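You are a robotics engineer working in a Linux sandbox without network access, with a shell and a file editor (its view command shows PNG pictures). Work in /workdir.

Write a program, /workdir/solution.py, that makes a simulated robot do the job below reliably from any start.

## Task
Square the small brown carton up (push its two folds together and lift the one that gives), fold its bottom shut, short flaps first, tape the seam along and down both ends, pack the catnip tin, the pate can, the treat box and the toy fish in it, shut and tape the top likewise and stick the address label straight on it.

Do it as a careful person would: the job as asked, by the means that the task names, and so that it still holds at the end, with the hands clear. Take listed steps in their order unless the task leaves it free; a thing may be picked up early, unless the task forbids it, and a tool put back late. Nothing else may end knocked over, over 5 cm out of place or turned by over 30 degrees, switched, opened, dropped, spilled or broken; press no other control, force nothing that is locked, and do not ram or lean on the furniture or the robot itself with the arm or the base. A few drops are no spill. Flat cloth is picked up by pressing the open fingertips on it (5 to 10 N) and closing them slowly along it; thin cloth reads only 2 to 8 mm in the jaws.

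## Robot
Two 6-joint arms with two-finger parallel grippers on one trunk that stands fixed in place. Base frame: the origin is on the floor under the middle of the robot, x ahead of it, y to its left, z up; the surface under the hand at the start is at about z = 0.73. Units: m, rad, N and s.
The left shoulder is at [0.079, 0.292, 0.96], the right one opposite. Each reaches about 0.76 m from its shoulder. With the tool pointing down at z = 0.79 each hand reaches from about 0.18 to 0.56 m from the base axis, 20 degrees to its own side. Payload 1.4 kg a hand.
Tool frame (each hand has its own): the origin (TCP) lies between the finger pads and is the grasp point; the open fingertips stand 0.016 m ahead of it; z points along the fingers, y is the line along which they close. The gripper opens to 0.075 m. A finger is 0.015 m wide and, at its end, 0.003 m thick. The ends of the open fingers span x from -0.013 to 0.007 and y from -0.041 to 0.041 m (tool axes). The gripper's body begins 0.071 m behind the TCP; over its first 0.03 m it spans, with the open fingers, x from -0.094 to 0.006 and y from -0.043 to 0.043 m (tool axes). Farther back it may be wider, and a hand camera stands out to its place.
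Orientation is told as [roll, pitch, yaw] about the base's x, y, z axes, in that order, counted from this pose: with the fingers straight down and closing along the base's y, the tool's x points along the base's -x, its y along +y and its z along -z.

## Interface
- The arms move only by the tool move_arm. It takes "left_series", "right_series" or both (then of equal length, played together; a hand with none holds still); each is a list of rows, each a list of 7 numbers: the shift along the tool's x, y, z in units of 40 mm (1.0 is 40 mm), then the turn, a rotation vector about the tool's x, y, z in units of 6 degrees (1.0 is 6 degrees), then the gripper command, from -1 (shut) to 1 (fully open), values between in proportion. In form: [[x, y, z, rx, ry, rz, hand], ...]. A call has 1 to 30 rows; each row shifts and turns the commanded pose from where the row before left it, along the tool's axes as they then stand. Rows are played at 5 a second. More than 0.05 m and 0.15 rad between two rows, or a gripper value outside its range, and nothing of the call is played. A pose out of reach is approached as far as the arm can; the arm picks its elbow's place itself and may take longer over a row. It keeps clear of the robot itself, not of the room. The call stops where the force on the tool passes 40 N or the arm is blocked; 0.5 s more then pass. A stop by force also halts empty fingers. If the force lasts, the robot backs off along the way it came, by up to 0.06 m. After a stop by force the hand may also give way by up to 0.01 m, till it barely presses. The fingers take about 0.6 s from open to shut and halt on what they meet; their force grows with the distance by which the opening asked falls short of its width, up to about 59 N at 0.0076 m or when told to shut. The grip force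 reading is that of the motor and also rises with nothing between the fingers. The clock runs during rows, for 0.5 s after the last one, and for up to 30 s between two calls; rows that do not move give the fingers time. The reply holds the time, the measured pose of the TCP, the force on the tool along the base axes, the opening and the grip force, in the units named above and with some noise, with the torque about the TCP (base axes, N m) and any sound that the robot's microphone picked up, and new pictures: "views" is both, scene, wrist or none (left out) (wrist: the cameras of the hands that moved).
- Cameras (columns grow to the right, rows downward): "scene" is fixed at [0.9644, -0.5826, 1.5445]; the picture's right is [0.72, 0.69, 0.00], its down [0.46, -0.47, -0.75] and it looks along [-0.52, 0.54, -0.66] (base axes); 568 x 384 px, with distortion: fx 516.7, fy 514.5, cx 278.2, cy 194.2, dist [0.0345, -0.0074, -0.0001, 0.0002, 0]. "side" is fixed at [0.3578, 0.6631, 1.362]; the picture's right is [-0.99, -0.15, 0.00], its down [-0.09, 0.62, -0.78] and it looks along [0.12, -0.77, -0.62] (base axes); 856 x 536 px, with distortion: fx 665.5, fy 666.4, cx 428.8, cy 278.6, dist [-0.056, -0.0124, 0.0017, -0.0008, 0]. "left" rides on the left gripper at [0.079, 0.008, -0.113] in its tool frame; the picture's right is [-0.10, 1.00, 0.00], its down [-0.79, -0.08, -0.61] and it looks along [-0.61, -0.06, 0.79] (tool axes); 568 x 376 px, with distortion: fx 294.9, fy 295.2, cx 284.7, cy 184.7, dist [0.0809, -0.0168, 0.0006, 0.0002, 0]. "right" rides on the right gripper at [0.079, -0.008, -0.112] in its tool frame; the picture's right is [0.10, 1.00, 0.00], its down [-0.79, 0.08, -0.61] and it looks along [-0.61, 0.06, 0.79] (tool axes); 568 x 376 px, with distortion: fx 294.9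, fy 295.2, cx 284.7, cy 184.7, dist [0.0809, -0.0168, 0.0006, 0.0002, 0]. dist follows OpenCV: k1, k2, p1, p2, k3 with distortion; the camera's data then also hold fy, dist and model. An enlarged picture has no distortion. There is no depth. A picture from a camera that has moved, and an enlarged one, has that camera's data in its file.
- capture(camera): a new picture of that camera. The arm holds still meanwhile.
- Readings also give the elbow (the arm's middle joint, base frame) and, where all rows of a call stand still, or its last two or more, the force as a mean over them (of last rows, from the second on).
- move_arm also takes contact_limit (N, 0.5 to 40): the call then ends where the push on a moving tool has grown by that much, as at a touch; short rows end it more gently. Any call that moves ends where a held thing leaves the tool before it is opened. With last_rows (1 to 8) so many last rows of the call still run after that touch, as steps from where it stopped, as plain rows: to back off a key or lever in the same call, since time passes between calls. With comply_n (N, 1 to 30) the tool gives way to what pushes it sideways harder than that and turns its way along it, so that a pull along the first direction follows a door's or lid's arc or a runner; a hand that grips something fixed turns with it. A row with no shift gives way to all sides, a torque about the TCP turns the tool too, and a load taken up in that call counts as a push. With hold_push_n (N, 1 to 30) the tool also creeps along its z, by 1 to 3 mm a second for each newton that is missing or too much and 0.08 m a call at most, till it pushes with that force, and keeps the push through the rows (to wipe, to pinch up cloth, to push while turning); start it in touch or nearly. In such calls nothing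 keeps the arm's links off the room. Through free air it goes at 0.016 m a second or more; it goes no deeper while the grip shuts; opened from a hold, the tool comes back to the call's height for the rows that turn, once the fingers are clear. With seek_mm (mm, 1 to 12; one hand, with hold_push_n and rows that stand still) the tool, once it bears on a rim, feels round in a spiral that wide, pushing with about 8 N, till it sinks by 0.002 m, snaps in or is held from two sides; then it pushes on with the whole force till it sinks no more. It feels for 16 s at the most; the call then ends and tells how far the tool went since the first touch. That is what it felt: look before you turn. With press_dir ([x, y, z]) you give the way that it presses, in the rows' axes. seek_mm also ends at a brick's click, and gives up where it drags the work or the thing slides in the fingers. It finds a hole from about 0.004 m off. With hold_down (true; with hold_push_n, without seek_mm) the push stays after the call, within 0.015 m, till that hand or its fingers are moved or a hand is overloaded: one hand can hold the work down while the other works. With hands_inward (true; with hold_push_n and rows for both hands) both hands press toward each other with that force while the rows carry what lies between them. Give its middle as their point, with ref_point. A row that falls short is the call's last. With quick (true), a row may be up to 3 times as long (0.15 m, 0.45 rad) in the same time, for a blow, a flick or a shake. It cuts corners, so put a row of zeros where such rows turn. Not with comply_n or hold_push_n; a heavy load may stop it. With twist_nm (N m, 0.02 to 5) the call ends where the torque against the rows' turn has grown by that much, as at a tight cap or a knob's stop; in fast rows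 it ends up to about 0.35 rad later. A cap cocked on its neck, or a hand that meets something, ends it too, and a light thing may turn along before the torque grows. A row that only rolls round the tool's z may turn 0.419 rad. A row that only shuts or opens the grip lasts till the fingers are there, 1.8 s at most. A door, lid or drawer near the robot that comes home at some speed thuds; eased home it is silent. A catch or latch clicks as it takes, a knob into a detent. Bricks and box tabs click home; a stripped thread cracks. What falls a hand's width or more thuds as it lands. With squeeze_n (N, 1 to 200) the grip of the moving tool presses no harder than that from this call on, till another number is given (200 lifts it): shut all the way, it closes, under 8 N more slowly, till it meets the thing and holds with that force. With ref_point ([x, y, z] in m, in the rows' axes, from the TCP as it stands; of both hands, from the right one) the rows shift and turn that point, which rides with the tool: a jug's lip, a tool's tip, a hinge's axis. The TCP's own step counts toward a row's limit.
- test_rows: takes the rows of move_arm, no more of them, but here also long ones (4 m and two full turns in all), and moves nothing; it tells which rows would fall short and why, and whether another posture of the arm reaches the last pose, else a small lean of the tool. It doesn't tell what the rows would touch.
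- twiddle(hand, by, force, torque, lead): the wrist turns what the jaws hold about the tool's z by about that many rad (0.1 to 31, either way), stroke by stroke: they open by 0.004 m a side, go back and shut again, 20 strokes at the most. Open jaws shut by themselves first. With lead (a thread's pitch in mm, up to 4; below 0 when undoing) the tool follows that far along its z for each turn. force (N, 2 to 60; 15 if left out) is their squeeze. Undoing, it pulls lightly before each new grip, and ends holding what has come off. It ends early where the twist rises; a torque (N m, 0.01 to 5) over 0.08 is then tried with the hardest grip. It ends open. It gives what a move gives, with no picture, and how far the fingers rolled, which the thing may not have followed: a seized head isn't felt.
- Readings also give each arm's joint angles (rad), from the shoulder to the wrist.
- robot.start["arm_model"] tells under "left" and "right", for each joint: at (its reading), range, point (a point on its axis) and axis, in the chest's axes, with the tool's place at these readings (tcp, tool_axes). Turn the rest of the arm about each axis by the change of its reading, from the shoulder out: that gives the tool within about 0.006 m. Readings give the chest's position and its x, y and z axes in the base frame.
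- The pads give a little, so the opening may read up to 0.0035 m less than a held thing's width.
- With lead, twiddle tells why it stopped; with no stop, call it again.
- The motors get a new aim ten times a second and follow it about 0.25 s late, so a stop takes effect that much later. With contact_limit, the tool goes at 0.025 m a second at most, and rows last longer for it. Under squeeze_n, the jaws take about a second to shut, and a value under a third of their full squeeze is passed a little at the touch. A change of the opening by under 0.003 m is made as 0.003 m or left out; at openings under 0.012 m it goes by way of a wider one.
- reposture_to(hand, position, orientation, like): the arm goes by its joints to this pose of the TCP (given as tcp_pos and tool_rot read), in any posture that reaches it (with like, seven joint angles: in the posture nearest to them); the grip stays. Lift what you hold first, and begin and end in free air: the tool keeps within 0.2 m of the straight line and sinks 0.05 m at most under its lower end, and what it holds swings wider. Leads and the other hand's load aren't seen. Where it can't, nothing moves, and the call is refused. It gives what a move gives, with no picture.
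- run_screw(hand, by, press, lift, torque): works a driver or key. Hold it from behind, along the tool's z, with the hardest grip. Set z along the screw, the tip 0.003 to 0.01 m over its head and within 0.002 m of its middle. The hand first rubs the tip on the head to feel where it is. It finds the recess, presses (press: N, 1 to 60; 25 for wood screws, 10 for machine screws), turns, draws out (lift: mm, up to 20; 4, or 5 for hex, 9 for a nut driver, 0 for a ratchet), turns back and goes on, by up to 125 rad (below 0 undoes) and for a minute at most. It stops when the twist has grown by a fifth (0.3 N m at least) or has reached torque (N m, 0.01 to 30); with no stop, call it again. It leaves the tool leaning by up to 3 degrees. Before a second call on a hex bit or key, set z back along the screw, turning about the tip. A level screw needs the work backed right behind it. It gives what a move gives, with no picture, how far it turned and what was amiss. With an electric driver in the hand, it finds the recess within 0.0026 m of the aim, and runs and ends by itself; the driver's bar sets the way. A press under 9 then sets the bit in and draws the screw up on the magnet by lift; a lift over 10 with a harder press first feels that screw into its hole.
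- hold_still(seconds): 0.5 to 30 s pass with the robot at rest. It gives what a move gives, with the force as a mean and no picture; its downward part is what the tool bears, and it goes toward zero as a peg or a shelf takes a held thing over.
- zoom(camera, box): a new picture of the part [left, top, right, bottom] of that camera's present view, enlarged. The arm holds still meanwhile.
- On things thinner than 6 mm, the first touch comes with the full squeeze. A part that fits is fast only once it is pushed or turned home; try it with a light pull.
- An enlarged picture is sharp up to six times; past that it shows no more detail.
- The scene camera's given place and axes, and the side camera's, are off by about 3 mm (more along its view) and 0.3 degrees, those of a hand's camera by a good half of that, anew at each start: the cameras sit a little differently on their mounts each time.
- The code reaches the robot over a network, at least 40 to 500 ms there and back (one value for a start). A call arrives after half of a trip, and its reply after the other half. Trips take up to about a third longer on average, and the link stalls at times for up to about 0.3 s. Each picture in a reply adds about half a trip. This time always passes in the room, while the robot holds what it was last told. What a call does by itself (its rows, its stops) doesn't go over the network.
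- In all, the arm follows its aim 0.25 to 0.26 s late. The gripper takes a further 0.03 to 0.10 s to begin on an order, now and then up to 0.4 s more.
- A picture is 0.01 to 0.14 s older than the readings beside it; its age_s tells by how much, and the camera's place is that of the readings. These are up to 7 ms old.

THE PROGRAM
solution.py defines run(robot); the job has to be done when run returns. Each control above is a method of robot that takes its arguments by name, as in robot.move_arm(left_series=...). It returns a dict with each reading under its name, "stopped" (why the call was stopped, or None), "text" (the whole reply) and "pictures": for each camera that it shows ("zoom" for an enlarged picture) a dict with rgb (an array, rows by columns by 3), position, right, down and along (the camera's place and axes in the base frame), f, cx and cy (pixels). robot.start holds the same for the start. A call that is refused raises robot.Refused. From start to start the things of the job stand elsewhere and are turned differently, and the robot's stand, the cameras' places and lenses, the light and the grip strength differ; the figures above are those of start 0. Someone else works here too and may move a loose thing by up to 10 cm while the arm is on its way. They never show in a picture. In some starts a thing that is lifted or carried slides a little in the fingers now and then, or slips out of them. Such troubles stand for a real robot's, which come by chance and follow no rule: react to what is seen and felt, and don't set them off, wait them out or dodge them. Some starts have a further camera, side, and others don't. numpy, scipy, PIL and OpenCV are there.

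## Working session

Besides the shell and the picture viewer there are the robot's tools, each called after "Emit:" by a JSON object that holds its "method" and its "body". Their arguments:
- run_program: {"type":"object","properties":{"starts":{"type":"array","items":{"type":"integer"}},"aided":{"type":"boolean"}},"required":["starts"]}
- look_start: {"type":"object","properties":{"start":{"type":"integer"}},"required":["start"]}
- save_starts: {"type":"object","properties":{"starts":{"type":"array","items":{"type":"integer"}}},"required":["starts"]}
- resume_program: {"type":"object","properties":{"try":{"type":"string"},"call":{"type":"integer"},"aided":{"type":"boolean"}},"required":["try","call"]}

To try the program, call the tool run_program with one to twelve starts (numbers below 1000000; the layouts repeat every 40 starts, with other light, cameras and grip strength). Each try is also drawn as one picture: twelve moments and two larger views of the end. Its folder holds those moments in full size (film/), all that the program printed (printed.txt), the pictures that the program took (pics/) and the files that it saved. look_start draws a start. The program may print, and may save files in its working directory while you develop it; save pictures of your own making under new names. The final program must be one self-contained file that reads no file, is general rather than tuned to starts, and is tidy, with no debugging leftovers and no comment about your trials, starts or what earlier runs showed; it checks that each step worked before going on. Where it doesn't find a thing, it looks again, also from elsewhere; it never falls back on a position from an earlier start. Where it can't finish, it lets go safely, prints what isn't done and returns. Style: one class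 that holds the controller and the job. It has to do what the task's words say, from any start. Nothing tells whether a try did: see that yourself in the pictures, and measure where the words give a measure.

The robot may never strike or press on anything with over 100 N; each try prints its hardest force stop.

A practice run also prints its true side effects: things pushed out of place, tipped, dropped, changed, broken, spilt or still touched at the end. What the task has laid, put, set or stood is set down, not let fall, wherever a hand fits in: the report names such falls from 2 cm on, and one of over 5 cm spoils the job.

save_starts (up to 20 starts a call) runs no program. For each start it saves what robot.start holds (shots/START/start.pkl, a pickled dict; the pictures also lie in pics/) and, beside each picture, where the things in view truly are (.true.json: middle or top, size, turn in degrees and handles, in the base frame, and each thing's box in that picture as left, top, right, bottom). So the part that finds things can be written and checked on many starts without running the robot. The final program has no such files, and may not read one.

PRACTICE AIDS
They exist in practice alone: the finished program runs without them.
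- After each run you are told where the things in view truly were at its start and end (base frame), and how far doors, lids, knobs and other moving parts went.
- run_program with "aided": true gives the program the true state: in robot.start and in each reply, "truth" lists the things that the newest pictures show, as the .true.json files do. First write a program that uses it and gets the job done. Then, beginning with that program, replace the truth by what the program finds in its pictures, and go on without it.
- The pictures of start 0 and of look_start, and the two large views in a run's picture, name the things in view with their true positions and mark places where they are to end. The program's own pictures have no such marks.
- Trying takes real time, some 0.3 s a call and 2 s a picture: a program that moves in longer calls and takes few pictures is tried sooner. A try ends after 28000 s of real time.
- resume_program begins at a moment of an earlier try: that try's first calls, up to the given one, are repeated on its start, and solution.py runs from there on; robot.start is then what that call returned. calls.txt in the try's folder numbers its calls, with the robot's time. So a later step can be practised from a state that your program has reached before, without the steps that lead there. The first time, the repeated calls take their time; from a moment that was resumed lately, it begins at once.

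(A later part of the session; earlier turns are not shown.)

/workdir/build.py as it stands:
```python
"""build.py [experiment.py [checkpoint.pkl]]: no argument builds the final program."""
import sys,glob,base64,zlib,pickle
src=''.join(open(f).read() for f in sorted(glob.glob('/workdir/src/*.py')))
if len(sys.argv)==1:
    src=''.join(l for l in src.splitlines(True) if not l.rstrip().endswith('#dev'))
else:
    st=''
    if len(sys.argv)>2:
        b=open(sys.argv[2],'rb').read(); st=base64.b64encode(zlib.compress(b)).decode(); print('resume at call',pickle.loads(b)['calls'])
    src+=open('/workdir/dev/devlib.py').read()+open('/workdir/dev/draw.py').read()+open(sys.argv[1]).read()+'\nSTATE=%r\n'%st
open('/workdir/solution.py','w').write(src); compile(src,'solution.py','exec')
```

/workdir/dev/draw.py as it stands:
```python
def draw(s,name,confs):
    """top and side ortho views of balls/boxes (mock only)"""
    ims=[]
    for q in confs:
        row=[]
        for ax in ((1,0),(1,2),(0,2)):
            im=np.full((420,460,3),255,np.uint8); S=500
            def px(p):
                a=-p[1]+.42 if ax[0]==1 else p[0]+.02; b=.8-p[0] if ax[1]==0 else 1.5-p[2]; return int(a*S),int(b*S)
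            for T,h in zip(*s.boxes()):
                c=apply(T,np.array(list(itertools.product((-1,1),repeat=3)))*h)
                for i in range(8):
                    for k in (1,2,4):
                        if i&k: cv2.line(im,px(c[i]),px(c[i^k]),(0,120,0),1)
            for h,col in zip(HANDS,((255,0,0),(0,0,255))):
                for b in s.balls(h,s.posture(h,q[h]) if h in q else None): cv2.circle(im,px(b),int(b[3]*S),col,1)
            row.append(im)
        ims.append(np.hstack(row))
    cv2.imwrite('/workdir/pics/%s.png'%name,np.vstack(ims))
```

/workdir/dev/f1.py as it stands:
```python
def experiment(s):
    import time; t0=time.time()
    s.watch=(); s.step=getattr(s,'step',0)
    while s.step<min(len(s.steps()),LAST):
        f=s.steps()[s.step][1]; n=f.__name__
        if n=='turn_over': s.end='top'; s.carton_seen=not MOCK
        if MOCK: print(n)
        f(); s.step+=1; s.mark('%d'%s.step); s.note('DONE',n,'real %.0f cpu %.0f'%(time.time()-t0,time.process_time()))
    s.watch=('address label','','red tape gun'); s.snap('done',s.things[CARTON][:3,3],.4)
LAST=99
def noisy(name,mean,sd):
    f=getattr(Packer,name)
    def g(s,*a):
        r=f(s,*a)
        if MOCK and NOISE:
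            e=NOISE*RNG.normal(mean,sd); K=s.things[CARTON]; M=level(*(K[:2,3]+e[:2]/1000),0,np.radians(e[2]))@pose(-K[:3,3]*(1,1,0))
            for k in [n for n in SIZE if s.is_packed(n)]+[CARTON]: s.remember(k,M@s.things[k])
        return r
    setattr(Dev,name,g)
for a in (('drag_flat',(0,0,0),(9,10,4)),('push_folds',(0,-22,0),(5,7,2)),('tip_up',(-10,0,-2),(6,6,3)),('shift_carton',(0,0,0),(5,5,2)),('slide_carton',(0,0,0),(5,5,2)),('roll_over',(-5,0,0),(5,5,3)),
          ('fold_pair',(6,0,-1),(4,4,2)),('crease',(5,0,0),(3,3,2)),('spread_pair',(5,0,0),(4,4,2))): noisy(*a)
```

```bash
cd /workdir && cat src/60_looking.py src/65_seeing.py src/90_job.py
```

```text
    # ------------------------------------------------------------ looking and calibrating

    def look(self, hand):
        """A picture of a hand's camera with its true pose and the part that the arms hide."""
        self.stay(hand, views="wrist")
        picture = dict(self.reply["pictures"][hand], pose=self.here(hand) @ self.mount[hand], tint=self.tint[hand])
        own, other = placed(self.here(hand), hand_balls(hand, self.jaws(hand))), self.balls(OTHER[hand])
        picture["hidden"] = hidden_by(picture, [own[:18:2], own[1:18:2], own[12:29], *np.split(other, (HAND_BALLS, -LINK_BALLS, -2))])
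        picture["id"] = hand, self.robot.shots[hand]  #dev
        return picture

    def views(self):
        """A picture from each free hand, parked and with its fingers shut."""
        free = [hand for hand in HANDS if hand not in self.carried]
        self.park(*free)
        self.opening.update(dict.fromkeys(free, 0.0))
        return [self.look(hand) for hand in free]

    def look_at(self, middle, radius, screens=(), earlier=()):
        """A picture of a level disc from where a free hand sees it best, and from elsewhere than the earlier ones."""
        points, boxes = np.vstack([middle, oval(*middle, radius, radius)]), self.boxes()
        free = [hand for hand in HANDS if hand not in self.carried]
        self.opening.update(dict.fromkeys(free, 0.0))
        arms = {hand: [self.balls(OTHER[hand])] for hand in free}

        def rate(least, hand, q):
            T = chain(hand, q * MIRROR[hand])[0]
            camera = T @ self.mount[hand]
            eye = camera[:3, 3]
            worth = (0.3 + unit(eye - middle)[2]) / (0.6 + np.linalg.norm(eye - middle))
            worth *= min([1] + [np.linalg.norm(eye - picture["pose"][:3, 3]) / 0.12 for picture in earlier])
            if worth > least:
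                seen = in_view(dict(self.lens[hand], pose=camera), points)
                worth *= np.mean(seen & ~covered(eye, points, screens) if worth * seen.mean() ** 2 > least else seen) ** 2
            return worth if worth <= least or self.ease(hand, [T], boxes, arms[hand], 0.7) > 0.7 else -np.inf

        _, (hand, q) = self.best(rate, free, np.random.default_rng(len(earlier)).uniform(*LOOKING_RANGE, (3000, 6)), enough=np.inf)
        self.travel(hand, self.solve(hand, chain(hand, q * MIRROR[hand])[0]))
        return self.look(hand)

    def calibrate(self):
        """Look over the bench from many postures and fit each arm's errors to the mat's grid."""
        self.opening = {h: 0.0 for h in HANDS}
        sights, pictures = {h: [] for h in HANDS}, {h: [] for h in HANDS}
        for left, right in zip([*SURVEY, PARKED], [*SURVEY[::-1], PARKED]):
            self.turn_joints(left=left, right=right * MIRROR[RIGHT])
            for hand in HANDS:
                self.lens[hand] = picture = self.look(hand)
                pictures[hand].append((self.joints(hand), picture))
                found = left is not PARKED and pose_on_grid(picture, picture["pose"], self.here(hand)[:3, 3])
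                if found:
                    sights[hand].append((self.joints(hand), *found))
        require(min(map(len, sights.values())) >= 4, "the mat's grid is not seen well enough to calibrate the arms")
        self.fit_arms(sights)
        for hand in HANDS:
            mat = np.median(np.vstack([p["rgb"][mat_mask(p["rgb"]) > 0] for _, p in pictures[hand]]), axis=0)
            self.tint[hand] = np.float32(MAT_TINT * mat[1] / mat)
        return [dict(picture, pose=true_pose(h, q, self.errors[h]) @ self.mount[h], tint=self.tint[h])
                for h in HANDS for q, picture in pictures[h]]

    def fit_arms(self, sights):
        slips = [(camera @ inverse(self.mount[h]) - chain(h, q)[0])[:2, 3] for h in HANDS for q, camera, _ in sights[h]]
        self.grid_shift = np.r_[np.angle(np.exp(2j * np.pi / GRID * np.array(slips)).sum(0)) * GRID / (2 * np.pi), 0]
        for hand in HANDS:
            self.errors[hand], self.mount[hand] = fit_arm(hand, sights[hand], self.mount[hand], self.grid_shift)
            self.note("calibration", hand, len(sights[hand]), (self.errors[hand] * 1000).round(), self.grid_shift, np.array([np.linalg.norm(wrap((true_pose(hand, q, self.errors[hand]) - c @ inverse(self.mount[hand]))[:3, 3], GRID)) * 1000 for q, c, _ in sights[hand]]).round(1))  #dev

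    # ------------------------------------------------------------ seeing where things are

    def screens(self, *but):
        """The faces of the tall things, which may hide others."""
        faces = [face for name in (CARD, FEEDER) if name in self.things and name not in but
                 for face in posed(self.things[name], looks_of(name))]
        if CARTON in self.things and CARTON not in but:
            faces += carton_looks(self.things[CARTON], self.shear, self.flaps)
        return faces

    def tiles(self, near, radius, height, yaws):
        """Guesses 0.1 m apart that cover the table within this radius."""
        steps = np.arange(-8, 9) * 0.1
        spots = [np.add(near[:2], step) for step in itertools.product(steps, steps) if np.hypot(*step) <= radius]
        return [level(x, y, height, yaw) for x, y in spots for yaw in yaws
                if self.front - 0.05 < x < self.front + 0.6 and -0.8 < y < self.side + 0.05]

    def search(self, name, pictures, near, radius, needed=RECOGNISED, stances=(np.eye(4),)):
        """Whether these pictures show a thing within this radius; if so, it is remembered."""
        yaws = SQUARE * np.arange({TIN: len(stances), CAN: len(stances), BOX: 2, CARD: 1}.get(name, 4))
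        guesses = self.tiles(near, radius, MAT + GUN_HEIGHT * (name == GUN), yaws)
        return bool(guesses) and self.recognise(name, pictures, guesses, 0.05, SQUARE / 2, needed, stances)

    def recognise(self, name, pictures, guesses, reach, turn, needed=RECOGNISED, stances=(np.eye(4),)):
        def fit(stance):
            turns = name not in ROUND or is_on_edge(stance)
            score, T = locate(pictures, posed(stance, looks_of(name)), guesses, reach, turn * turns, self.screens(name), taken)
            if len(stances) > 1: self.note("stance", round(score, 2))  #dev
            return score - 0.02 * is_on_edge(stance), T @ stance

        taken = [self.things[other][:3, 3] for other in ROUND if other != name and other in self.things]
        score, T = max(map(fit, stances), key=lambda fit: fit[0])
        self.note("see", name, round(score, 2), T[:2, 3], round(np.degrees(yaw_of(T))), "EDGE" * is_on_edge(T))  #dev
        if score > needed:
            self.remember(name, T)
            if name == FEEDER:
                self.remember(LABEL, T @ ON_FEEDER)
        return score > needed

    def survey(self):
        """Calibrate, and find the mat's edges and everything on it."""
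        pictures = self.calibrate()
        xs, ys = np.arange(0.05, 0.8, 0.004), np.arange(-0.6, 0.8, 0.004)
        plane = np.stack(np.broadcast_arrays(xs[:, None], ys, MAT), -1)
        mat = sum(cv2.remap(mat_mask(p["rgb"]) & ~p["hidden"], np.float32(project(p, plane)), None, cv2.INTER_NEAREST)
                  for p in pictures) >= 2
        self.front, self.side = xs[mat.sum(1) > 60].min(), ys[mat.sum(0) > 25].max()
        self.solids["table"] = [(pose((self.front + 0.415, self.side - 0.725, MAT - 0.02)), vec(0.44, 0.735, 0.02))]
        self.note("mat", self.front, self.side); self.record("survey", None, pictures)  #dev
        middle = vec(self.front + 0.25, self.side - 0.35, MAT)
        for name in (CARD, FEEDER, GUN, *SIZE):
            if not self.search(name, pictures, middle, 0.55):
                self.find(name, middle)
        self.gun_home = self.things[GUN]
        self.find_carton(pictures, middle, [(ON_LONG_WALL, self.shear)])

    def see(self, name, hand):
        """Look at a thing from where the hand is, and go looking for it if it is not there."""
        pictures, opening = [self.look(hand)], self.opening[hand]
        self.record("see", name, pictures)  #dev
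        if not self.recognise(name, pictures, [self.things[name]], 0.012, 0.25):
            self.find(name, self.things[name][:3, 3])
            self.park(OTHER[hand])
            self.opening[hand] = opening

    def find(self, name, near):
        """Look for a thing round the place where it should be, in the carton if that is open, and all over the table."""
        inside = [(apply(self.things[CARTON], -0.02 * Z), 0.06, CERTAIN)] if self.flaps[0].max() < -0.2 else []
        table = [(vec(self.front + 0.2, self.side - aside, MAT), 0.12, RECOGNISED) for aside in (0.65, 0.9, 1.15, 0.4, 0.15)]
        pictures, nearby = [], (near, 0.12, RECOGNISED)
        for spot, radius, needed in [nearby, *inside, nearby, *table, (near, 0.12, GLIMPSED)]:
            pictures.append(self.look_at(spot, radius, screens=self.screens(name), earlier=pictures))
            self.record("find", name, pictures)  #dev
            if self.search(name, pictures, spot, 0.15 if len(pictures) == 1 else 0.3, needed, stances_of(name)):
                return
        raise RuntimeError(f"the {name} is nowhere to be seen")

    def see_carton(self):
        """Bring the carton's pose and shape up to date."""
        if not self.carton_seen:
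            pictures, K = self.views(), self.things[CARTON]
            self.pictures = pictures
            self.record("carton", None, pictures)  #dev
            bases = {(stance, half): K @ level(0, 0, 0, half * np.pi) @ inverse(stance_pose(stance, self.shear, self.flaps))
                     for stance in STANCES for half in (0, 1)}
            stance, half = max(bases, key=lambda key: bases[key][2, 2] - 0.01 * key[1])
            guess = level(*K[:2, 3], MAT, yaw_of(bases[stance, half]))
            fit = fit_carton(pictures, [guess], 0.1, 0.5, stance, self.shear, np.roll(self.flaps, 2 * half, axis=1), self.screens(CARTON))
            confirmed = self.carried and fit[0] > GLIMPSED and np.less(apart(K, fit[1]), (0.008, 0.07)).all()
            if not confirmed and not self.accept_carton(CERTAIN, *fit):
                shapes = [(stance, SQUARE) for stance in STANCES] + [(ON_LONG_WALL, shear) for shear in (FLAT, 0.5, 1.0)]
                self.find_carton(pictures, K[:3, 3], shapes[:1 if self.flaps.min() > 1.2 else 4 if self.flaps.max() > 1.5 else 7])
        self.carton_seen = True
        return True

    def find_carton(self, pictures, near, shapes):
        """Try these stances and shears all round a place, with further pictures until the fit is good."""
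        guesses = self.tiles(near, 0.3, MAT, SQUARE * np.arange(4))
        for needed in np.linspace(CERTAIN, RECOGNISED, 3):
            fit = max((fit_carton(pictures, guesses, 0.05, SQUARE / 2, *shape, self.flaps, self.screens(CARTON))
                       for shape in shapes), key=lambda fit: fit[0])
            if self.accept_carton(needed, *fit):
                return
            self.pictures = pictures = [*pictures, self.look_at(fit[1][:3, 3] if fit[0] > 0.4 else near, 0.2, earlier=pictures)]
        raise RuntimeError("the carton is not recognised")

    def accept_carton(self, needed, score, K, shear, flaps):
        self.note("see carton", round(score, 2), K[:3, 3], "yaw %.0f up %.0f shear %.0f" % (np.degrees(yaw_of(K)), K[2, 2], np.degrees(shear)), np.degrees(flaps[0]).round())  #dev
        if score > needed:
            self.shear, self.flaps = shear, flaps
            self.remember(CARTON, K)
        return score > needed

    def see_tape(self):
        """Whether both long flaps differ in colour near the seam and farther out, all along it."""
        self.see_carton()
        seam, along = self.things[CARTON] @ SEAM, np.linspace(-0.09, 0.09, 10)
        spots = apply(seam, [(x, y, 0) for y in (-0.012, 0.012, -0.052, 0.052) for x in along])

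        def shows_tape(picture):
            middle, beside = brownness(picture, spots).reshape(2, 2, -1)
            return abs(middle - np.fmax(*beside)) > 0.08

        def is_shown():
            self.note("tape", [round(shows_tape(picture).mean(), 2) for picture in self.pictures])  #dev
            return np.any([shows_tape(picture) for picture in self.pictures], axis=0).mean() > 0.75

        if not is_shown():
            self.pictures.append(self.look_at(seam[:3, 3], 0.12, earlier=self.pictures))
        return is_shown()

    def see_label(self):
        """Whether the label lies on the carton's top."""
        self.see_carton()
        guesses = [self.things[CARTON] @ SEAM @ pose((x, y, 0)) for x in (-0.03, 0.03) for y in (-0.03, 0.03)]
        return self.recognise(LABEL, self.pictures, guesses, 0.03, 0.5, CERTAIN)

    def label_waits(self):
        """Whether the label lies on its feeder."""
        T = self.things[FEEDER] @ ON_FEEDER
        pictures = [self.look_at(T[:3, 3], 0.08, self.screens(FEEDER))]
        self.record("label", None, pictures)  #dev
        self.park(*HANDS)
        return self.recognise(LABEL, pictures, [T], 0.006, 0.1)

    def gun_slide(self):
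        """How far the hand's camera shows the gun to have slid in the jaws; endless if it is not recognised there."""
        pictures, T = [self.look(LEFT)], self.here(LEFT) @ inverse(self.carried[LEFT][1])
        self.record("grip", T, pictures)  #dev
        score, slide = max((align(pictures, looks_of(GUN), T @ pose(slide * X), 0, 0, 0.001, ())[0], slide)
                           for slide in np.linspace(-0.02, 0.02, 41))
        self.note("see grip", round(score, 2), round(slide * 1000))  #dev
        return abs(slide) if score > 0.3 else np.inf

    # ------------------------------------------------------------ the job

    def back_off(self, park=True):
        """Take the hands off what they press or pinch, set down what they carry and park them."""
        def retreat(hand):
            here, boxes = self.here(hand), self.boxes(*self.things)
            ends = [shifted(here @ pose(-back * Z), 0.02 * Z) for back in (0.045, 0.02, 0)]
            if hand in pushes and unit(pushes[hand][0])[2] < -0.99:
                ends.insert(0, shifted(here, 0.065 * Z))
            return [here] * 3 + [*self.best(lambda least, T: self.ease(hand, [T], boxes), ends, enough=0)[1]]

        working = [h for h in HANDS if h in self.push or CARTON in self.solids
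                   and ball_gaps(self.balls(h), stacked(self.solids[CARTON])).min() < 0.004]
        pushes, self.push = self.push, {}
        if working:
            self.opening.update({h: max(self.opening[h], 0.03) for h in working})
            self.move(0.08, **{h: retreat(h) for h in working})
        self.park(*(h for h in HANDS if park and h not in self.carried))
        for hand, (name, _) in list(self.carried.items()):
            if name != LABEL:
                self.put_down(hand, self.things[name])
        self.park(*HANDS * park)
        while self.mislaid:
            name = self.mislaid.pop()
            self.find(name, self.things[name][:3, 3])

    def achieve(self, done, act, tries=6, park=True):
        """Act until a check shows that a step is done."""
        complaint = "repeated tries had no effect"
        for _ in range(tries):
            if done():
                return
            for action in [act] + [lambda: self.back_off(park)] * 2:
                try:
                    action()
                except (RuntimeError, self.robot.Refused) as trouble:
                    complaint = str(trouble)
                    self.troubled(complaint)  #dev
        require(done(), complaint)

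    def put_gun_back(self):
        self.lay_gun(self.gun_home)
        self.park(LEFT)

    def steps(self):
        return (("finding the things", self.survey),
                ("clearing the mat", self.clear_mat),
                ("squaring the carton up", self.square_up),
                ("standing it on end", self.stand_up),
                ("folding the bottom's short flaps", self.fold_short_flaps),
                ("laying the tape gun ready", self.turn_gun),
                ("folding the bottom's long flaps", self.fold_long_flaps),
                ("taping the bottom", self.tape_end),
                ("turning the carton over", self.turn_over),
                ("packing the goods", self.pack),
                ("folding the top's short flaps", self.fold_short_flaps),
                ("folding the top's long flaps", self.fold_long_flaps),
                ("taping the top", self.tape_end),
                ("putting the tape gun back", self.put_gun_back),
                ("sticking the label on", self.stick_label))

    def do_job(self):
        """Take the steps in their order. If one cannot be done, let go, tidy up and say what is left."""
        for index, (_, step) in enumerate(self.steps()):
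            try:
                step()
            except (RuntimeError, self.robot.Refused) as trouble:
                for tidy in [self.back_off] + [self.put_gun_back] * (self.gun_rest is not None):
                    with contextlib.suppress(RuntimeError, self.robot.Refused):
                        tidy()
                print(f"Stopped: {trouble}. Not done: {', '.join(name for name, _ in self.steps()[index:])}.")
                return
        print("The carton is packed, taped and labelled.")


def run(robot):
    Packer(robot).do_job()
```

```bash
cd /workdir && cat src/70_goods.py src/80_tape.py
```

```text
    # ------------------------------------------------------------ carrying things

    def remember(self, name, T):
        """Note where a thing is. What lies in the carton goes with it."""
        if name == CARTON and CARTON in self.things:
            for good in filter(self.is_packed, SIZE):
                self.remember(good, T @ inverse(self.things[CARTON]) @ self.things[good])
        self.things[name] = T
        self.solids[name] = (carton_panels(T, self.shear, self.flaps) if name == CARTON
                             else [(T @ pose(middle), vec(*half)) for middle, half in PARTS[name]])

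    @contextlib.contextmanager
    def as_if_holding(self, hand, name, grasp):
        real, self.carried = self.carried, {**self.carried, hand: (name, grasp)}
        try:
            yield
        finally:
            self.carried = real

    def check_hold(self, hand):
        name, grasp = self.carried[hand]
        if self.jaws(hand) < GRIPPED[name] / 2:
            T = self.here(hand) @ inverse(grasp)
            del self.carried[hand]
            self.remember(name, level(*T[:2, 3], self.things[name][2, 3], yaw_of(T)))
            self.mislaid.append(name)
            raise RuntimeError(f"the {name} is not in the hand")

    def pick_up(self, hand, name, grasp):
        """Take a thing, after a last look at it from close by."""
        expected = self.things[name]
        self.park(OTHER[hand])
        self.reach(hand, shifted(expected @ grasp, HOVER * Z))
        self.see(name, hand)
        distance, angle = apart(expected, self.things[name])
        require(distance < 0.015 and angle < 0.25, f"the {name} is not where it was")
        target = self.things[name] @ grasp
        self.reach(hand, shifted(target, 0.035 * Z), 0.003)
        self.move(0.03, **{hand: target})
        self.settle(hand, tries=2)
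        self.grip(SOFT_SQUEEZE, **{hand: 0.0})
        if name == GUN:
            self.grip(**{hand: 0.0})
        self.carried[hand] = name, grasp
        del self.solids[name]
        jolt = self.move(0.06, **{hand: shifted(target, 0.03 * Z)})
        self.check_hold(hand)
        require(not jolt, f"the {name} has shifted in the hand")

    def put_down(self, hand, T):
        name, grasp = self.carried[hand]
        self.reach(hand, shifted(T @ grasp, 0.03 * Z))
        self.check_hold(hand)
        self.move(0.04, **{hand: shifted(T @ grasp, -0.002 * Z)})
        self.release(hand, T, 0.02)
        self.move(**{hand: shifted(T @ grasp, HOVER * Z)})

    def release(self, hand, T, play):
        name, _ = self.carried.pop(hand)
        self.remember(name, T)
        self.stay(hand)
        self.grip(**{hand: GRIPPED[name] + play})

    # ------------------------------------------------------------ the goods

    def packing_grasp(self, name, T):
        """How easily the right hand takes a thing at T in the way that packing needs, and that grasp."""
        self.opening[RIGHT] = GRIPPED[name] + 0.022
        boxes = self.boxes(name)
        grasps = [grasp_on(name, yaw, STOWAGE[name][3]) for yaw in grasp_yaws(name)]
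        ease, (grasp,) = self.best(lambda least, G: self.ease(RIGHT, hovering(T @ G), boxes, least=least), grasps, enough=0.7)
        return -1 if is_on_edge(T) else ease, grasp

    def is_aside(self, name):
        T = self.things[name]
        return T[1, 3] < min(-0.29, self.side - 0.73) and self.packing_grasp(name, T)[0] > 0.35

    def set_aside(self, name):
        """Take one of the goods to a free place on the right, or else nearer to the right arm."""
        T, boxes = self.things[name], self.boxes(name)
        if is_on_edge(T):
            return self.lay_flat(name)
        self.opening = dict.fromkeys(HANDS, GRIPPED[name] + 0.022)

        def rate(least, hand, askew, lean, tilt, yaw):
            quality = 1 - 0.4 * (hand == LEFT) - 0.4 * abs(askew) - 0.8 * abs(lean) - 0.15 * abs(tilt)
            poses = hovering(T @ grasp_on(name, yaw + askew, tilt, lean))
            return quality * min(1, self.ease(hand, poses, boxes, least=0.45 * max(least, 0)) / 0.45)

        ease, (hand, askew, lean, tilt, yaw) = self.best(
            rate, (RIGHT, LEFT), (0,) if name in ROUND else (0, 0.35, -0.35), (0, 0.2, -0.2, 0.35, -0.35)[:5 if name == FISH else 3],
            (0, -0.2, 0.2, -0.4, -0.55, -0.7, -0.8, -0.88), grasp_yaws(name), enough=0.88)
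        self.note("pick", name, hand, round(ease, 2), [askew, lean, tilt, yaw])  #dev
        if ease < 0.1:
            return self.rake(name)
        grasp, aligned = grasp_on(name, yaw + askew, tilt, lean), grasp_on(name, yaw, tilt)
        edge = min(-0.31, self.side - 0.75)
        spots = sorted(itertools.product(np.arange(self.front + 0.05, 0.65, 0.03), np.arange(-0.7, 0.3, 0.03)),
                       key=lambda spot: np.hypot(spot[0] - 0.34, spot[1] + 0.45) + 2 * max(0, spot[1] - edge))
        others = self.boxes("table", name)

        def rate_place(least, spot, turn):
            place = level(*spot, MAT, yaw_of(T) + turn)
            room = min(ball_gaps(placed(place, outline(*SIZE[name][:2], 0.005)), others).min() / 0.04 - 0.4,
                       1 if spot[1] < edge else 0.2)
            room = room if room <= least else min(room, self.ease(hand, hovering(place @ aligned), boxes, least=least))
            return room if room <= max(least, 0.3) else min(room, max(self.packing_grasp(name, place)[0], 0.3))

        room, (spot, turn) = self.best(rate_place, spots, (0, -0.5, 0.5, -1, 1, -1.5, 1.5), enough=0.55)
        self.note("pick", "spot", round(room, 2), vec(*spot), turn)  #dev
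        require(room > 0, f"there is no free place for the {name}")
        self.pick_up(hand, name, grasp)
        self.carried[hand] = name, aligned
        self.put_down(hand, level(*spot, MAT, yaw_of(T) + turn))

    def lay_flat(self, name):
        """Grip one of the goods that has come to stand on edge, and lean it over till it sinks onto its face."""
        ((T, half),), boxes = self.solids[name], self.boxes(name)
        foot, thickness = np.r_[T[:2, 3], MAT], 2 * half[2]
        self.opening = dict.fromkeys(HANDS, thickness + 0.028)

        def plan(first, skew, side, flip):
            over = side * T[:3, 2]
            axis, edge = np.cross(Z, over), foot + half[2] * over
            grasp = tool(2 * T[:3, 3] - foot - 0.026 * Z, skew * axis - Z, flip * over)
            way = [pose(edge, rot(angle * axis)) @ pose(-edge) @ grasp for angle in np.linspace(first, 0.9, 4)]
            return [way[0] @ pose(-0.055 * Z), *way, way[-1] @ pose(-0.045 * Z)]

        ease, (*picks, hand) = self.best(lambda least, *p: self.ease(p[-1], plan(*p[:-1]), boxes, least=least),
                                         (0, 0.25), (0, 0.4, -0.4, 0.9, -0.9), (1, -1), (1, -1), (RIGHT, LEFT), enough=0.5)
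        self.note("pick", "lay flat", round(ease, 2), picks, hand)  #dev
        if ease <= 0:
            return self.rake(name)
        above, *way, clear = plan(*picks)
        self.park(OTHER[hand])
        self.reach(hand, above)
        self.move(0.04, **{hand: way[0]})
        self.grip(SOFT_SQUEEZE, **{hand: 0.0})
        self.snap("edge", foot, .3, ("scene",))  #dev
        self.move(0.05, **{hand: way})
        self.grip(**{hand: thickness + 0.015})
        self.snap("leant", foot, .3, ("scene",))  #dev
        self.move(0.03, **{hand: [clear, shifted(clear, 0.02 * Z)]})
        self.find(name, foot)

    def rake(self, name):
        """Draw a thing that cannot be gripped nearer, with the fingertips over its far edge."""
        T = self.solids[name][0][0]
        hand = LEFT if T[1, 3] > 0 else RIGHT
        self.opening[hand] = 0.0
        outward = np.arctan2(T[1, 3] - 0.3 * SIGN[hand], T[0, 3] - 0.06)
        top = apply(T, -0.018 * (name == BOX) * np.sign(T[:3, 0] @ heading(outward)) * X) + (T[2, 3] - MAT - 0.008) * Z

        def plan(beyond, tilt, roll):
            on = level(*top, outward) @ tool(beyond * X, X * np.sin(tilt) - Z * np.cos(tilt), Y) @ level(0, 0, 0, roll)
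            return [shifted(on, 0.03 * Z), on, shifted(on, -0.1 * heading(outward))]

        above, on, drawn = plan(*self.pick(hand, plan, (0.045, 0.035, 0.028, 0.02, 0.01, 0), (0.6, 0.8, 0.9, 1.0, 1.1),
                                           (0, 0.75, -0.75), but=(name,), enough=0.15))
        self.park(OTHER[hand])
        self.reach(hand, above)
        self.push[hand] = -3 * Z, TIP * Z
        self.move(0.04, **{hand: on})
        self.move(0.04, **{hand: drawn})
        self.push.clear()
        self.move(**{hand: shifted(drawn, HOVER * Z)})
        self.remember(name, shifted(self.things[name], -0.08 * heading(outward)))
        self.find(name, self.things[name][:3, 3])

    def clear_mat(self):
        for name in sorted(SIZE, key=lambda name: np.linalg.norm(self.things[name][:2, 3] - (0.06, -0.3))):
            self.achieve(lambda: self.is_aside(name), lambda: self.set_aside(name), park=False)

    def way_out(self, T, slide):
        """Poses of the right hand that lead up out of the carton from T, each nudged to where it has most room."""
        boxes, scale = self.boxes("table"), vec(1, 1, 0, 8, 8, 8)

        def nudged(T, x):
            return pose(T[:3, 3] + (x * scale)[:3], rot((x * scale)[3:]) @ T[:3, :3])

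        def misfit(x, T):
            q = self.posture(RIGHT, nudged(T, x))
            room = np.r_[ball_gaps(self.balls(RIGHT, q), boxes).min(0), joint_margins(q) / 8]
            return np.r_[np.maximum(1 - room / EASY_GAP, 0) ** 2, 20 * x]

        way = [T, shifted(T, 0.003 * Z - slide), shifted(T, 0.02 * Z - slide)]
        while way[-1][2, 3] < MAT + 0.235:
            T = shifted(way[-1], 0.02 * Z)
            way.append(nudged(T, least_squares(misfit, np.zeros(6), args=(T,), x_scale=0.005, max_nfev=12).x))
        self.note("pick", "way", [round(self.ease(RIGHT, [T], self.boxes(*SIZE)), 2) for T in way])  #dev
        return way

    def packing_ease(self, K, least):
        return self.ease(RIGHT, [T for name in STOWAGE for T in hovering(K @ stowed(name)[1])], self.boxes(CARTON, *SIZE), least=least)

    def heap_at(self, name, place):
        """The height of whatever has fallen onto a thing's place in the carton."""
        footprint = placed(place, outline(*np.multiply(SIZE[name][:2], 0.65), 0.008))
        tops = [box_corners(self.solids[other])[..., 2].max() for other in SIZE
                if other != name and ball_gaps(footprint, stacked(self.solids[other])).min() < 0]
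        return max(tops, default=place[2, 3]) - place[2, 3]

    def stow(self, name):
        """Set one of the goods down on its place in the carton."""
        self.bring_carton(self.packing_ease, *PACKING_PLACE)
        ease, grasp = self.packing_grasp(name, self.things[name])
        if ease < 0.1:
            return self.set_aside(name)
        self.pick_up(RIGHT, name, grasp)
        K = self.things[CARTON]
        self.see_carton()
        require(apart(K, self.things[CARTON])[0] < 0.02, "the carton is not where it was")
        place, target = (self.things[CARTON] @ T for T in stowed(name))
        place, target = (shifted(T, self.heap_at(name, place) * Z) for T in (place, target))
        way = self.way_out(target, STOWAGE[name][2] * K[:3, 0])
        self.reach(RIGHT, way[-1])
        self.check_hold(RIGHT)
        for stretch in (way[:7:-1], way[7:3:-1], way[3::-1]):
            self.settle(RIGHT, within=0.0025, tries=2)
            self.move(0.06, right=stretch)
            self.err("stow", RIGHT)  #dev
            require(np.linalg.norm(self.lag(RIGHT)) < 0.014, "the hand does not get into the carton")
        self.snap("in", K[:3, 3] + .1 * Z, .45, ("scene",))  #dev
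        self.release(RIGHT, place, 0.01)
        self.move(0.08, right=way[1:])

    def is_packed(self, name):
        return all(abs(apply(inverse(self.things[CARTON]), self.things[name][:3, 3])) < (LENGTH / 2, WIDTH / 2, 0.06))

    def spread_flaps(self):
        def spreading_ease(K, least):
            return 1.3 * min(self.straddling_plan(K, hand, pair, SPREADING, least / 1.3)[0] for hand in HANDS)

        pair = SHORT if self.flaps[0, SHORT::2].max() > -0.3 else LONG
        self.bring_carton(spreading_ease, *PACKING_PLACE)
        self.spread_pair(pair)

    def pack(self):
        """Bend the flaps outward, so that the hand fits in, and set the goods down inside."""
        self.achieve(lambda: self.see_carton() and self.flaps[0].max() < -0.3, self.spread_flaps)
        for name in STOWAGE:
            self.achieve(lambda: self.is_packed(name), lambda: self.stow(name))

    # ------------------------------------------------------------ taping

    def take_gun(self, grasp):
        self.opening[LEFT] = 0.05
        self.pick_up(LEFT, GUN, grasp)

    def lay_gun(self, T):
        """See to it that the gun lies at T. If no one grip takes it there, it is gripped anew at its resting place."""
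        def is_there():
            distance, angle = apart(self.things[GUN] @ pose(ROLL), T @ pose(ROLL))
            return distance < 0.015 and angle < 0.12

        def rate(least, place, grip):
            poses = [*hovering(self.things[GUN] @ gun_grasp(*grip)), *hovering(place @ gun_grasp(*grip))]
            return self.ease(LEFT, poses, self.boxes(GUN), least=least)

        def carry():
            self.opening[LEFT] = 0.05
            for place in (T, self.gun_rest):
                ease, (grip,) = self.best(lambda least, grip: rate(least, place, grip), GUN_GRIPS, enough=0.4)
                self.note("pick", "gun", round(ease, 2), grip)  #dev
                if ease >= 0:
                    self.take_gun(gun_grasp(*grip))
                    self.put_down(LEFT, place)
                    return self.see(GUN, LEFT)
            raise RuntimeError("the tape gun is out of reach")

        self.achieve(is_there, carry, park=False)

    def turn_gun(self):
        """Lay the gun across the mat's left edge, where the hand can grip it either way round."""
        self.opening[LEFT] = 0.05

        def rest(ahead, yaw):
            return level(self.front + ahead, self.side - 0.065, MAT + GUN_HEIGHT, yaw) @ pose(-ROLL)

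        self.gun_rest = rest(*self.pick(LEFT, lambda *p: [T for flipped in (False, True) for T in hovering(rest(*p) @ gun_grasp(flipped))],
                                        (0.08, 0.11, 0.14, 0.17), np.arange(-1.9, -0.6, 0.1), but=(GUN,), enough=0.7))
        self.lay_gun(self.gun_rest)

    def taping_plan(self, K, least=-np.inf):
        """How easily the carton at K is taped, and where the right hand holds it: first on the seam, then beside it."""
        seam, grasp, boxes = K @ SEAM, gun_grasp(True), self.boxes(CARTON, GUN, *SIZE)
        poses = [seam @ gun_at(run)[0] @ grasp for run in (-TAPE_RUN, -CORNER, HANDOVER, 0.03, CORNER, TAPE_RUN)]
        with self.as_if_holding(LEFT, GUN, grasp):
            ease = self.ease(LEFT, poses, boxes, least=least)
            if ease <= least:
                return ease, []
            arms = [self.balls(LEFT, self.posture(LEFT, T)) for T in poses]
        holds = []
        for opening, passing, choices in ((0.04, arms[2:], ((0, 0.03, -0.03), (-0.06,), (1.3, 1.57, 1.05), (0.8, 0.95, 0.6))),
                                          (FULL_OPENING, arms[:3], ((0.055, 0.04), (0,), (0.8, 0.96, 1.1, 1.22), (0.8, 0.95)))):
            self.opening[RIGHT] = opening
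            rating, picks = self.best(lambda least, *p: self.ease(RIGHT, hovering(seam @ press_pose(*p), 0.02), boxes, passing, least),
                                      *choices, enough=0.8)
            ease, holds = min(ease, rating), [picks] + holds
        return ease, holds

    def taping_ease(self, K, least):
        return self.taping_plan(K, least)[0]

    def shut_long_flaps(self, seam, hold):
        """Press the far long flap down with one fingertip, and roll the hand about that till the near one is shut too."""
        flat, pivot = shifted(press_pose(*hold), 0.004 * Y), vec(0, -FULL_OPENING / 2, TIP)
        radius, ajar = WIDTH / 2 + apply(flat, pivot)[1], min(1.0, *self.flaps[0, LONG::2])

        def at(angle, roll, up=0.004):
            swing = radius * vec(0, np.sin(angle) - 1, np.cos(angle))
            return seam @ shifted(flat, swing + up * Z) @ pose(pivot, rot(roll * Z)) @ pose(-pivot)

        def press(force, share, *poses):
            self.push[RIGHT] = -force * Z, pivot * (1, share, 1)
            self.move(0.06, right=list(poses))
            self.err("shut", RIGHT); self.snap("shut", seam[:3, 3], .35, ("scene",)) if force in (5, 14) else 0  #dev

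        roll, = self.pick(RIGHT, lambda roll: [at(ajar, roll, 0.04), at(SQUARE, roll)], (1.05, 0.9, 0.75), but=(CARTON,), enough=0.3)
        self.reach(RIGHT, at(ajar, roll, 0.04), 0.003)
        self.move(0.08, right=at(ajar, roll))
        press(2, 1, at((ajar + SQUARE) / 2, roll))
        press(5, 1, at(SQUARE, roll), at(SQUARE, 0.6))
        press(8, 0.4, at(SQUARE, 0.25))
        press(11, 0.1, at(SQUARE, 0))
        press(14, 0, at(SQUARE, 0, 0))
        for _ in range(3):
            if abs(self.here(RIGHT)[2, 1]) > 0.015:
                press(14, 0, self.aim(RIGHT) @ level(0, 0, 0, -1.5 * self.here(RIGHT)[2, 1]))
        require(np.linalg.norm(self.lag(RIGHT)) < 0.018 and abs(self.here(RIGHT)[2, 1]) < 0.04, "the long flaps do not close")

    def raise_gun(self, T):
        """Bring the gun to T in the grip for taping. If it slides in the jaws on the way, it is gripped anew."""
        grasp = gun_grasp(True)
        for allowed in (0.0045, 0.0045, 0.007):
            if apart(self.things[GUN], self.gun_rest)[0] > 0.03:
                self.lay_gun(self.gun_rest)
            self.take_gun(grasp)
            self.reach(LEFT, T @ grasp)
            if self.gun_slide() < allowed:
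                return grasp
            self.put_down(LEFT, self.gun_rest)
            self.see(GUN, LEFT)
        raise RuntimeError("the tape gun keeps sliding in the hand")

    def roller_place(self, seam):
        return apply(inverse(seam) @ self.here(LEFT) @ inverse(self.carried[LEFT][1]), ROLLER)

    def roll(self, seam, *runs):
        """Roll the gun over these stations, lightly round a corner. Tape that unwinds is heard to rip."""
        grasp, sounds = self.carried[LEFT][1], ""
        roller = apply(inverse(grasp), ROLLER)
        for run in runs:
            (T, normal), place = gun_at(run), self.roller_place(seam)
            past = vec(min(run, run_at(place) + 0.02), run) - np.sign(run) * CORNER
            press, drive = np.interp(past, ROUND_CORNER, ROLLER_PRESS).min(), np.interp(past[0], ROUND_CORNER, ROLLER_DRIVE)
            self.push[LEFT] = seam[:3, :3] @ (drive * np.cross(Y, normal) - press * normal), roller
            aside = apply(inverse(seam) @ self.aim(LEFT), roller)[1] - place[1] / 2
            proud = (place - apply(T, ROLLER)) @ normal * (press > 5)
            self.move(0.04, left=seam @ shifted(T, np.clip(aside * Y + proud * normal, -0.02, 0.02)) @ grasp)
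            sounds += str(self.reply.get("heard"))
            self.note("roll", round(run * 1000), (1000 * self.roller_place(seam)).round(), self.reply.get("heard")); sounds += "rip" * MOCK  #dev
            require(abs(run) > 0.163 or "snap" not in str(self.reply.get("heard")), "the tape has torn")
            require(-0.045 < run_at(self.roller_place(seam)) - run < 0.09, "the roller has left its way")
        self.check_hold(LEFT)
        require("rip" in sounds, "the tape does not stick")
        require(run_at(self.roller_place(seam)) > runs[-1] - 0.018, "the roller is stuck")

    def tape_seam(self):
        """Hold the long flaps down and run the gun up the near end, along the seam and down the far end."""
        self.taped = False
        self.see_carton()
        if self.flaps[0, LONG::2].min() > 1.2:
            self.flaps[0, LONG::2], self.carton_seen = 1.3, False
            self.see_carton()
        if self.flaps[0, LONG::2].max() < 1.2:
            self.fold_long_flaps()
            self.bring_carton(self.taping_ease, *TAPING_PLACE)
        seam = self.carton_frame(X) @ SEAM
        grasp = self.raise_gun(seam @ shifted(gun_at(-CORNER)[0], vec(-0.035, 0.09, 0.07)))
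        self.see_carton()
        require(apart(seam, self.things[CARTON] @ SEAM)[0] < 0.02, "the carton is not where it was")
        seam = self.things[CARTON] @ SEAM
        ease, (first, second) = self.taping_plan(self.things[CARTON])
        self.note("pick", "tape", round(ease, 2), first, second)  #dev

        def hold(picks, up=0.0):
            return shifted(seam @ press_pose(*picks), up * Z)

        def gun(run, off, up=0.0, tilt=None):
            T, normal = gun_at(run, tilt)
            return seam @ shifted(T, off * normal + up * Z) @ grasp

        self.shut_long_flaps(seam, first)
        self.move(left=[gun(-TAPE_RUN, 0.02, 0.09), gun(-TAPE_RUN, 0.012)])
        self.settle(LEFT, point=apply(inverse(grasp), ROLLER), within=0.003, tries=3)
        self.push[LEFT] = 2.5 * seam[:3, 0], apply(inverse(grasp), ROLLER)
        self.move(0.02, left=gun(-TAPE_RUN, 0))
        near, far = ROUND_CORNER - CORNER, ROUND_CORNER + CORNER
        self.roll(seam, -TAPE_RUN, -0.168, -0.158, *near[:2])
        shoved = max(0, self.roller_place(seam)[0] + CORNER - 0.001)
        seam = seam @ pose(shoved * X)
        self.roll(seam, *near[2:], -0.064, HANDOVER)

        del self.push[RIGHT]
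        self.opening[RIGHT] = 0.04
        self.move(0.08, right=[hold(first, 0.03), hold(second, 0.03)])
        self.push[RIGHT] = -13 * Z, TIP * Z
        self.move(0.04, right=hold(second))
        self.flaps[0, LONG::2] = SQUARE
        self.remember(CARTON, self.things[CARTON])
        self.roll(seam, -0.03, -0.005, 0.02, 0.04, 0.06, 0.075, far[0])
        self.roll(seam, *far[1:], 0.168, TAPE_RUN)

        self.push[LEFT] = -2 * seam[:3, 0], apply(inverse(grasp), ROLLER)
        for tilt in (0.67, 0.59, 0.51, 0.43, 0.35):
            self.move(0.04, left=gun(TAPE_RUN, 0, tilt=tilt))
            if "snap" in str(self.reply.get("heard")):
                break
        self.note("cut", tilt, self.reply.get("heard"))  #dev
        del self.push[LEFT]
        self.move(0.06, left=[gun(TAPE_RUN, 0.02, 0, tilt), gun(TAPE_RUN, 0.02, 0.09, tilt)])
        self.push.clear()
        self.move(right=hold(second, 0.03))
        self.taped = True

    def tape_end(self):
        self.taped = False
        self.achieve(lambda: self.taped and self.see_tape(), self.tape_seam, tries=8)
```

```bash
cd /workdir && python3 build.py dev/f1.py && cat mockall.sh && NOISE=1 sh mockall.sh 4 31 26 1 17 28 39 0 2>&1 | tail -50
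```

```text
#!/bin/sh
# mockall.sh layouts...: problems of the kinematic smoke test
echo "$@" | tr ' ' '\n' | OMP_NUM_THREADS=1 OPENBLAS_NUM_THREADS=1 xargs -P2 -I{} sh -c 'timeout 250 python3 -u mock.py {} > /tmp/mock_{}.txt 2>&1'
for n in "$@"; do awk -v n=$n '/^[a-z_]+$/{s=$0} /TROUBLE|RANGE|near|room -/{ $1=""; if(!seen[$0]++ && c[s]++<2) print n, s, $0} /^mock ok/{ok=1} END{if(!ok) print n, s, "unfinished"}' /tmp/mock_$n.txt; done | sed 's/np.float64//g; s/ require <.*//' | cut -c1-130
4 tape_end  travel left room -0.0038879923630334434
4 tape_end  TROUBLE the right arm has no room for its next move
31 tape_end  travel left room -0.004877331275585026
31 stick_label  TROUBLE the carton stands in the way of the label take_label < lay_label < achieve
31 stick_label  near {'arms': -2}
26 tape_end  TROUBLE the right arm has no room for its next move
1 tape_end  travel left room -0.0032261358633108306
1 tape_end  travel left room -0.006449338656596547
1 stick_label  near {'arms': 0}
17 stand_up  travel left room -0.00022948635260627154
17 tape_end  travel left room -0.006890870242682055
17 tape_end  travel left room -0.0015117991620451493
17 stick_label  near {'arms': 0}
28 tape_end  travel left room -0.00951148948422613
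28 tape_end  travel left room -0.007086564460429892
28 stick_label  near {'arms': 0}
39 tape_end  travel left room -0.007512668845290012
39 tape_end  TROUBLE the right arm has no room for its next move
0 tape_end  travel left room -0.004421213327826162
0 tape_end  travel left room -0.007260438107072886
0 stick_label  near {'arms': 1}
```

```bash
cd /workdir && grep -n -B6 -A3 TROUBLE /tmp/mock_4.txt | cut -c1-220 | head -50; grep -h "pick right" /tmp/mock_*.txt | grep -E "\((1.05|0.9|0.75)," | head -30; cat src/15_bodies.py; grep -n "def press_pose" -A12 src/10_geometry.py
```

```text
37-  186 pick straddle left 0.7
38-tape_end
39-  211 pick place 0.96 False [0.4  0.04] 0.55 now 0.99
40-  217 travel left room -0.0038879923630334434
41-  219 pick tape 0.99 [0.06, 0, 1.22, 0.95] [0, -0.06, 1.3, 0.95]
42-  219 pick right -3.38 [0.75]
43:  219 TROUBLE the right arm has no room for its next move require < pick < shut_long_flaps < tape_seam < achieve
44-  220 travel left room -0.0038879923630334434
45-  227 pick place 0.96 False [0.4  0.04] 0.55 now 0.99
46-  233 travel left room -0.0038879923630334434
47-  235 pick tape 0.99 [0.06, 0, 1.22, 0.95] [0, -0.06, 1.3, 0.95]
48-  235 pick right -3.38 [0.75]
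49:  235 TROUBLE the right arm has no room for its next move require < pick < shut_long_flaps < tape_seam < achieve
50-  236 travel left room -0.0038879923630334434
51-  243 pick place 0.96 False [0.4  0.04] 0.55 now 0.99
52-  249 travel left room -0.0038879923630334434
53-  251 pick tape 0.99 [0.06, 0, 1.22, 0.95] [0, -0.06, 1.3, 0.95]
54-  251 pick right -3.38 [0.75]
55:  251 TROUBLE the right arm has no room for its next move require < pick < shut_long_flaps < tape_seam < achieve
56-  252 travel left room -0.0038879923630334434
57-  259 pick place 0.96 False [0.4  0.04] 0.55 now 0.99
58-  265 travel left room -0.0038879923630334434
59-  267 pick tape 0.99 [0.06, 0, 1.22, 0.95] [0, -0.06, 1.3, 0.95]
60-  267 pick right -3.38 [0.75]
61:  267 TROUBLE the right arm has no room for its next move require < pick < shut_long_flaps < tape_seam < achieve
62-  268 travel left room -0.0038879923630334434
63-  275 pick place 0.96 False [0.4  0.04] 0.55 now 0.99
64-  281 travel left room -0.0038879923630334434
65-  283 pick tape 0.99 [0.06, 0, 1.22, 0.95] [0, -0.06, 1.3, 0.95]
66-  283 pick right -3.38 [0.75]
67:  283 TROUBLE the right arm has no room for its next move require < pick < shut_long_flaps < tape_seam < achieve
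68-  284 travel left room -0.0038879923630334434
69-  291 pick place 0.96 False [0.4  0.04] 0.55 now 0.99
70-  297 travel left room -0.0038879923630334434
71-  299 pick tape 0.99 [0.06, 0, 1.22, 0.95] [0, -0.06, 1.3, 0.95]
72-  299 pick right -3.38 [0.75]
73:  299 TROUBLE the right arm has no room for its next move require < pick < shut_long_flaps < tape_seam < achieve
74-  300 travel left room -0.0038879923630334434
75-  307 pick place 0.96 False [0.4  0.04] 0.55 now 0.99
76-  313 travel left room -0.0038879923630334434
77-  315 pick tape 0.99 [0.06, 0, 1.22, 0.95] [0, -0.06, 1.3, 0.95]
78-  315 pick right -3.38 [0.75]
79:  315 TROUBLE the right arm has no room for its next move require < pick < shut_long_flaps < tape_seam < achieve
80-ove exception, another exception occurred:
81-
82-Traceback (most recent call last):


# ---------------------------------------------------------------- bodies
# Arms and what they hold are balls (x, y, z, radius); other things are boxes (pose, half size).

def hand_balls(hand, opening):
    """Balls that cover a gripper and its camera, in the tool's frame, fingertips first."""
    finger = FINGER_BALLS + vec(0, opening / 2, 0, 0)
    return np.vstack([np.stack([finger, finger * vec(1, -1, 1, 1)], 1).reshape(-1, 4),
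                      BODY_BALLS * vec(1, SIGN[hand], 1, 1)])


def placed(T, balls):
    return np.column_stack([apply(T, balls[:, :3]), balls[:, 3]])


def arm_balls(hand, q, carried):
    """Balls that cover an arm in posture q, with those that its tool carries first."""
    T, points, axes = chain(hand, q)
    links = np.vstack([points[4] + np.outer((0.045, 0.072), axes[4]), np.linspace(points[3], points[2], 6),
                       points[2] + np.outer((0.18, 0.36), points[1] - points[2])])
    return np.vstack([placed(T, carried), np.column_stack([links, [0.034] * 2 + [LINK_RADIUS] * 8])])


def ball_gaps(balls, boxes):
    """The gaps from each of the stacked boxes to each ball."""
    frames, halves = boxes
    beyond = abs((balls[None, :, :3] - frames[:, None, :3, 3]) @ frames[:, :3, :3]) - halves[:, None]
    return np.linalg.norm(np.maximum(beyond, 0), axis=2) + np.minimum(beyond.max(2), 0) - balls[:, 3]


def stacked(boxes):
    return [np.array(part) for part in zip(*boxes)]


def box_corners(boxes):
    signs = np.array(list(itertools.product((-1, 1), repeat=3)))
    return np.array([apply(T, signs * half) for T, half in boxes])


def outline(length, width, height):
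    """Points round a level rectangle, as balls of no size."""
    x, y = (np.linspace(-size / 2, size / 2, 2 + int(size / 0.025)) for size in (length, width))
    return np.array([(a, b, height, 0) for a in x for b in y if abs(a) == length / 2 or abs(b) == width / 2])


def gap_between(a, b):
    """The gap between two arms, less the berth that the robot itself keeps round their links."""
    radii = [balls[:, 3] + LINK_BERTH * (balls[:, 3] == LINK_RADIUS) for balls in (a, b)]
    return np.min(cdist(a[:, :3], b[:, :3]) - radii[0][:, None] - radii[1])


def carton_panels(K, shear, flaps):
    """The four walls, then the flaps of the end that is worked on, then the other flaps; long and short in turn.

    K has x along the long walls and z toward the end that is worked on. A panel's y points out of the carton.
    """
    c, s = np.cos(shear), np.sin(shear)
    long = level(-WIDTH / 2 * c, -WIDTH / 2 * s - BOARD / 2, 0, np.pi), LENGTH / 2, LONG_HINGE
    short = level(LENGTH / 2 + BOARD / 2 * s, -BOARD / 2 * c, 0, np.pi + shear), WIDTH / 2, SHORT_HINGE
    sides = [(K @ half_turn @ T, half, hinge) for half_turn in (np.eye(4), np.diag([-1.0, -1, 1, 1]))
             for T, half, hinge in (long, short)]
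    panels = [(T, vec(half, BOARD / 2, hinge)) for T, half, hinge in sides]
    for end, angles in zip((1, -1), flaps):
        panels += [(T @ pose(end * hinge * Z, rot(end * angle * X)) @ pose(end * FLAP / 2 * Z),
                    vec(half - SLOT, BOARD / 2, FLAP / 2)) for (T, half, hinge), angle in zip(sides, angles)]
    return panels
164:def press_pose(along, across, bearing, tilt):
165-    """Tool pose in the seam's frame with both fingertips on the carton's top."""
166-    return level(along, across, 0, bearing) @ tool(0 * Z, X * np.sin(tilt) - Z * np.cos(tilt), Y)
167-
168-
169-def dabs(place, spots, tilt, bearing, roll):
170-    """Tool poses that press the fingertips on one spot of the label after the other."""
171-    return [shifted(place @ press_pose(*spot, bearing, tilt) @ level(0, 0, 0, roll), up * Z)
172-            for spot in spots for up in (0.018, -0.008, 0.018)]
173-
174-
175-# ---------------------------------------------------------------- kinematics
176-
```

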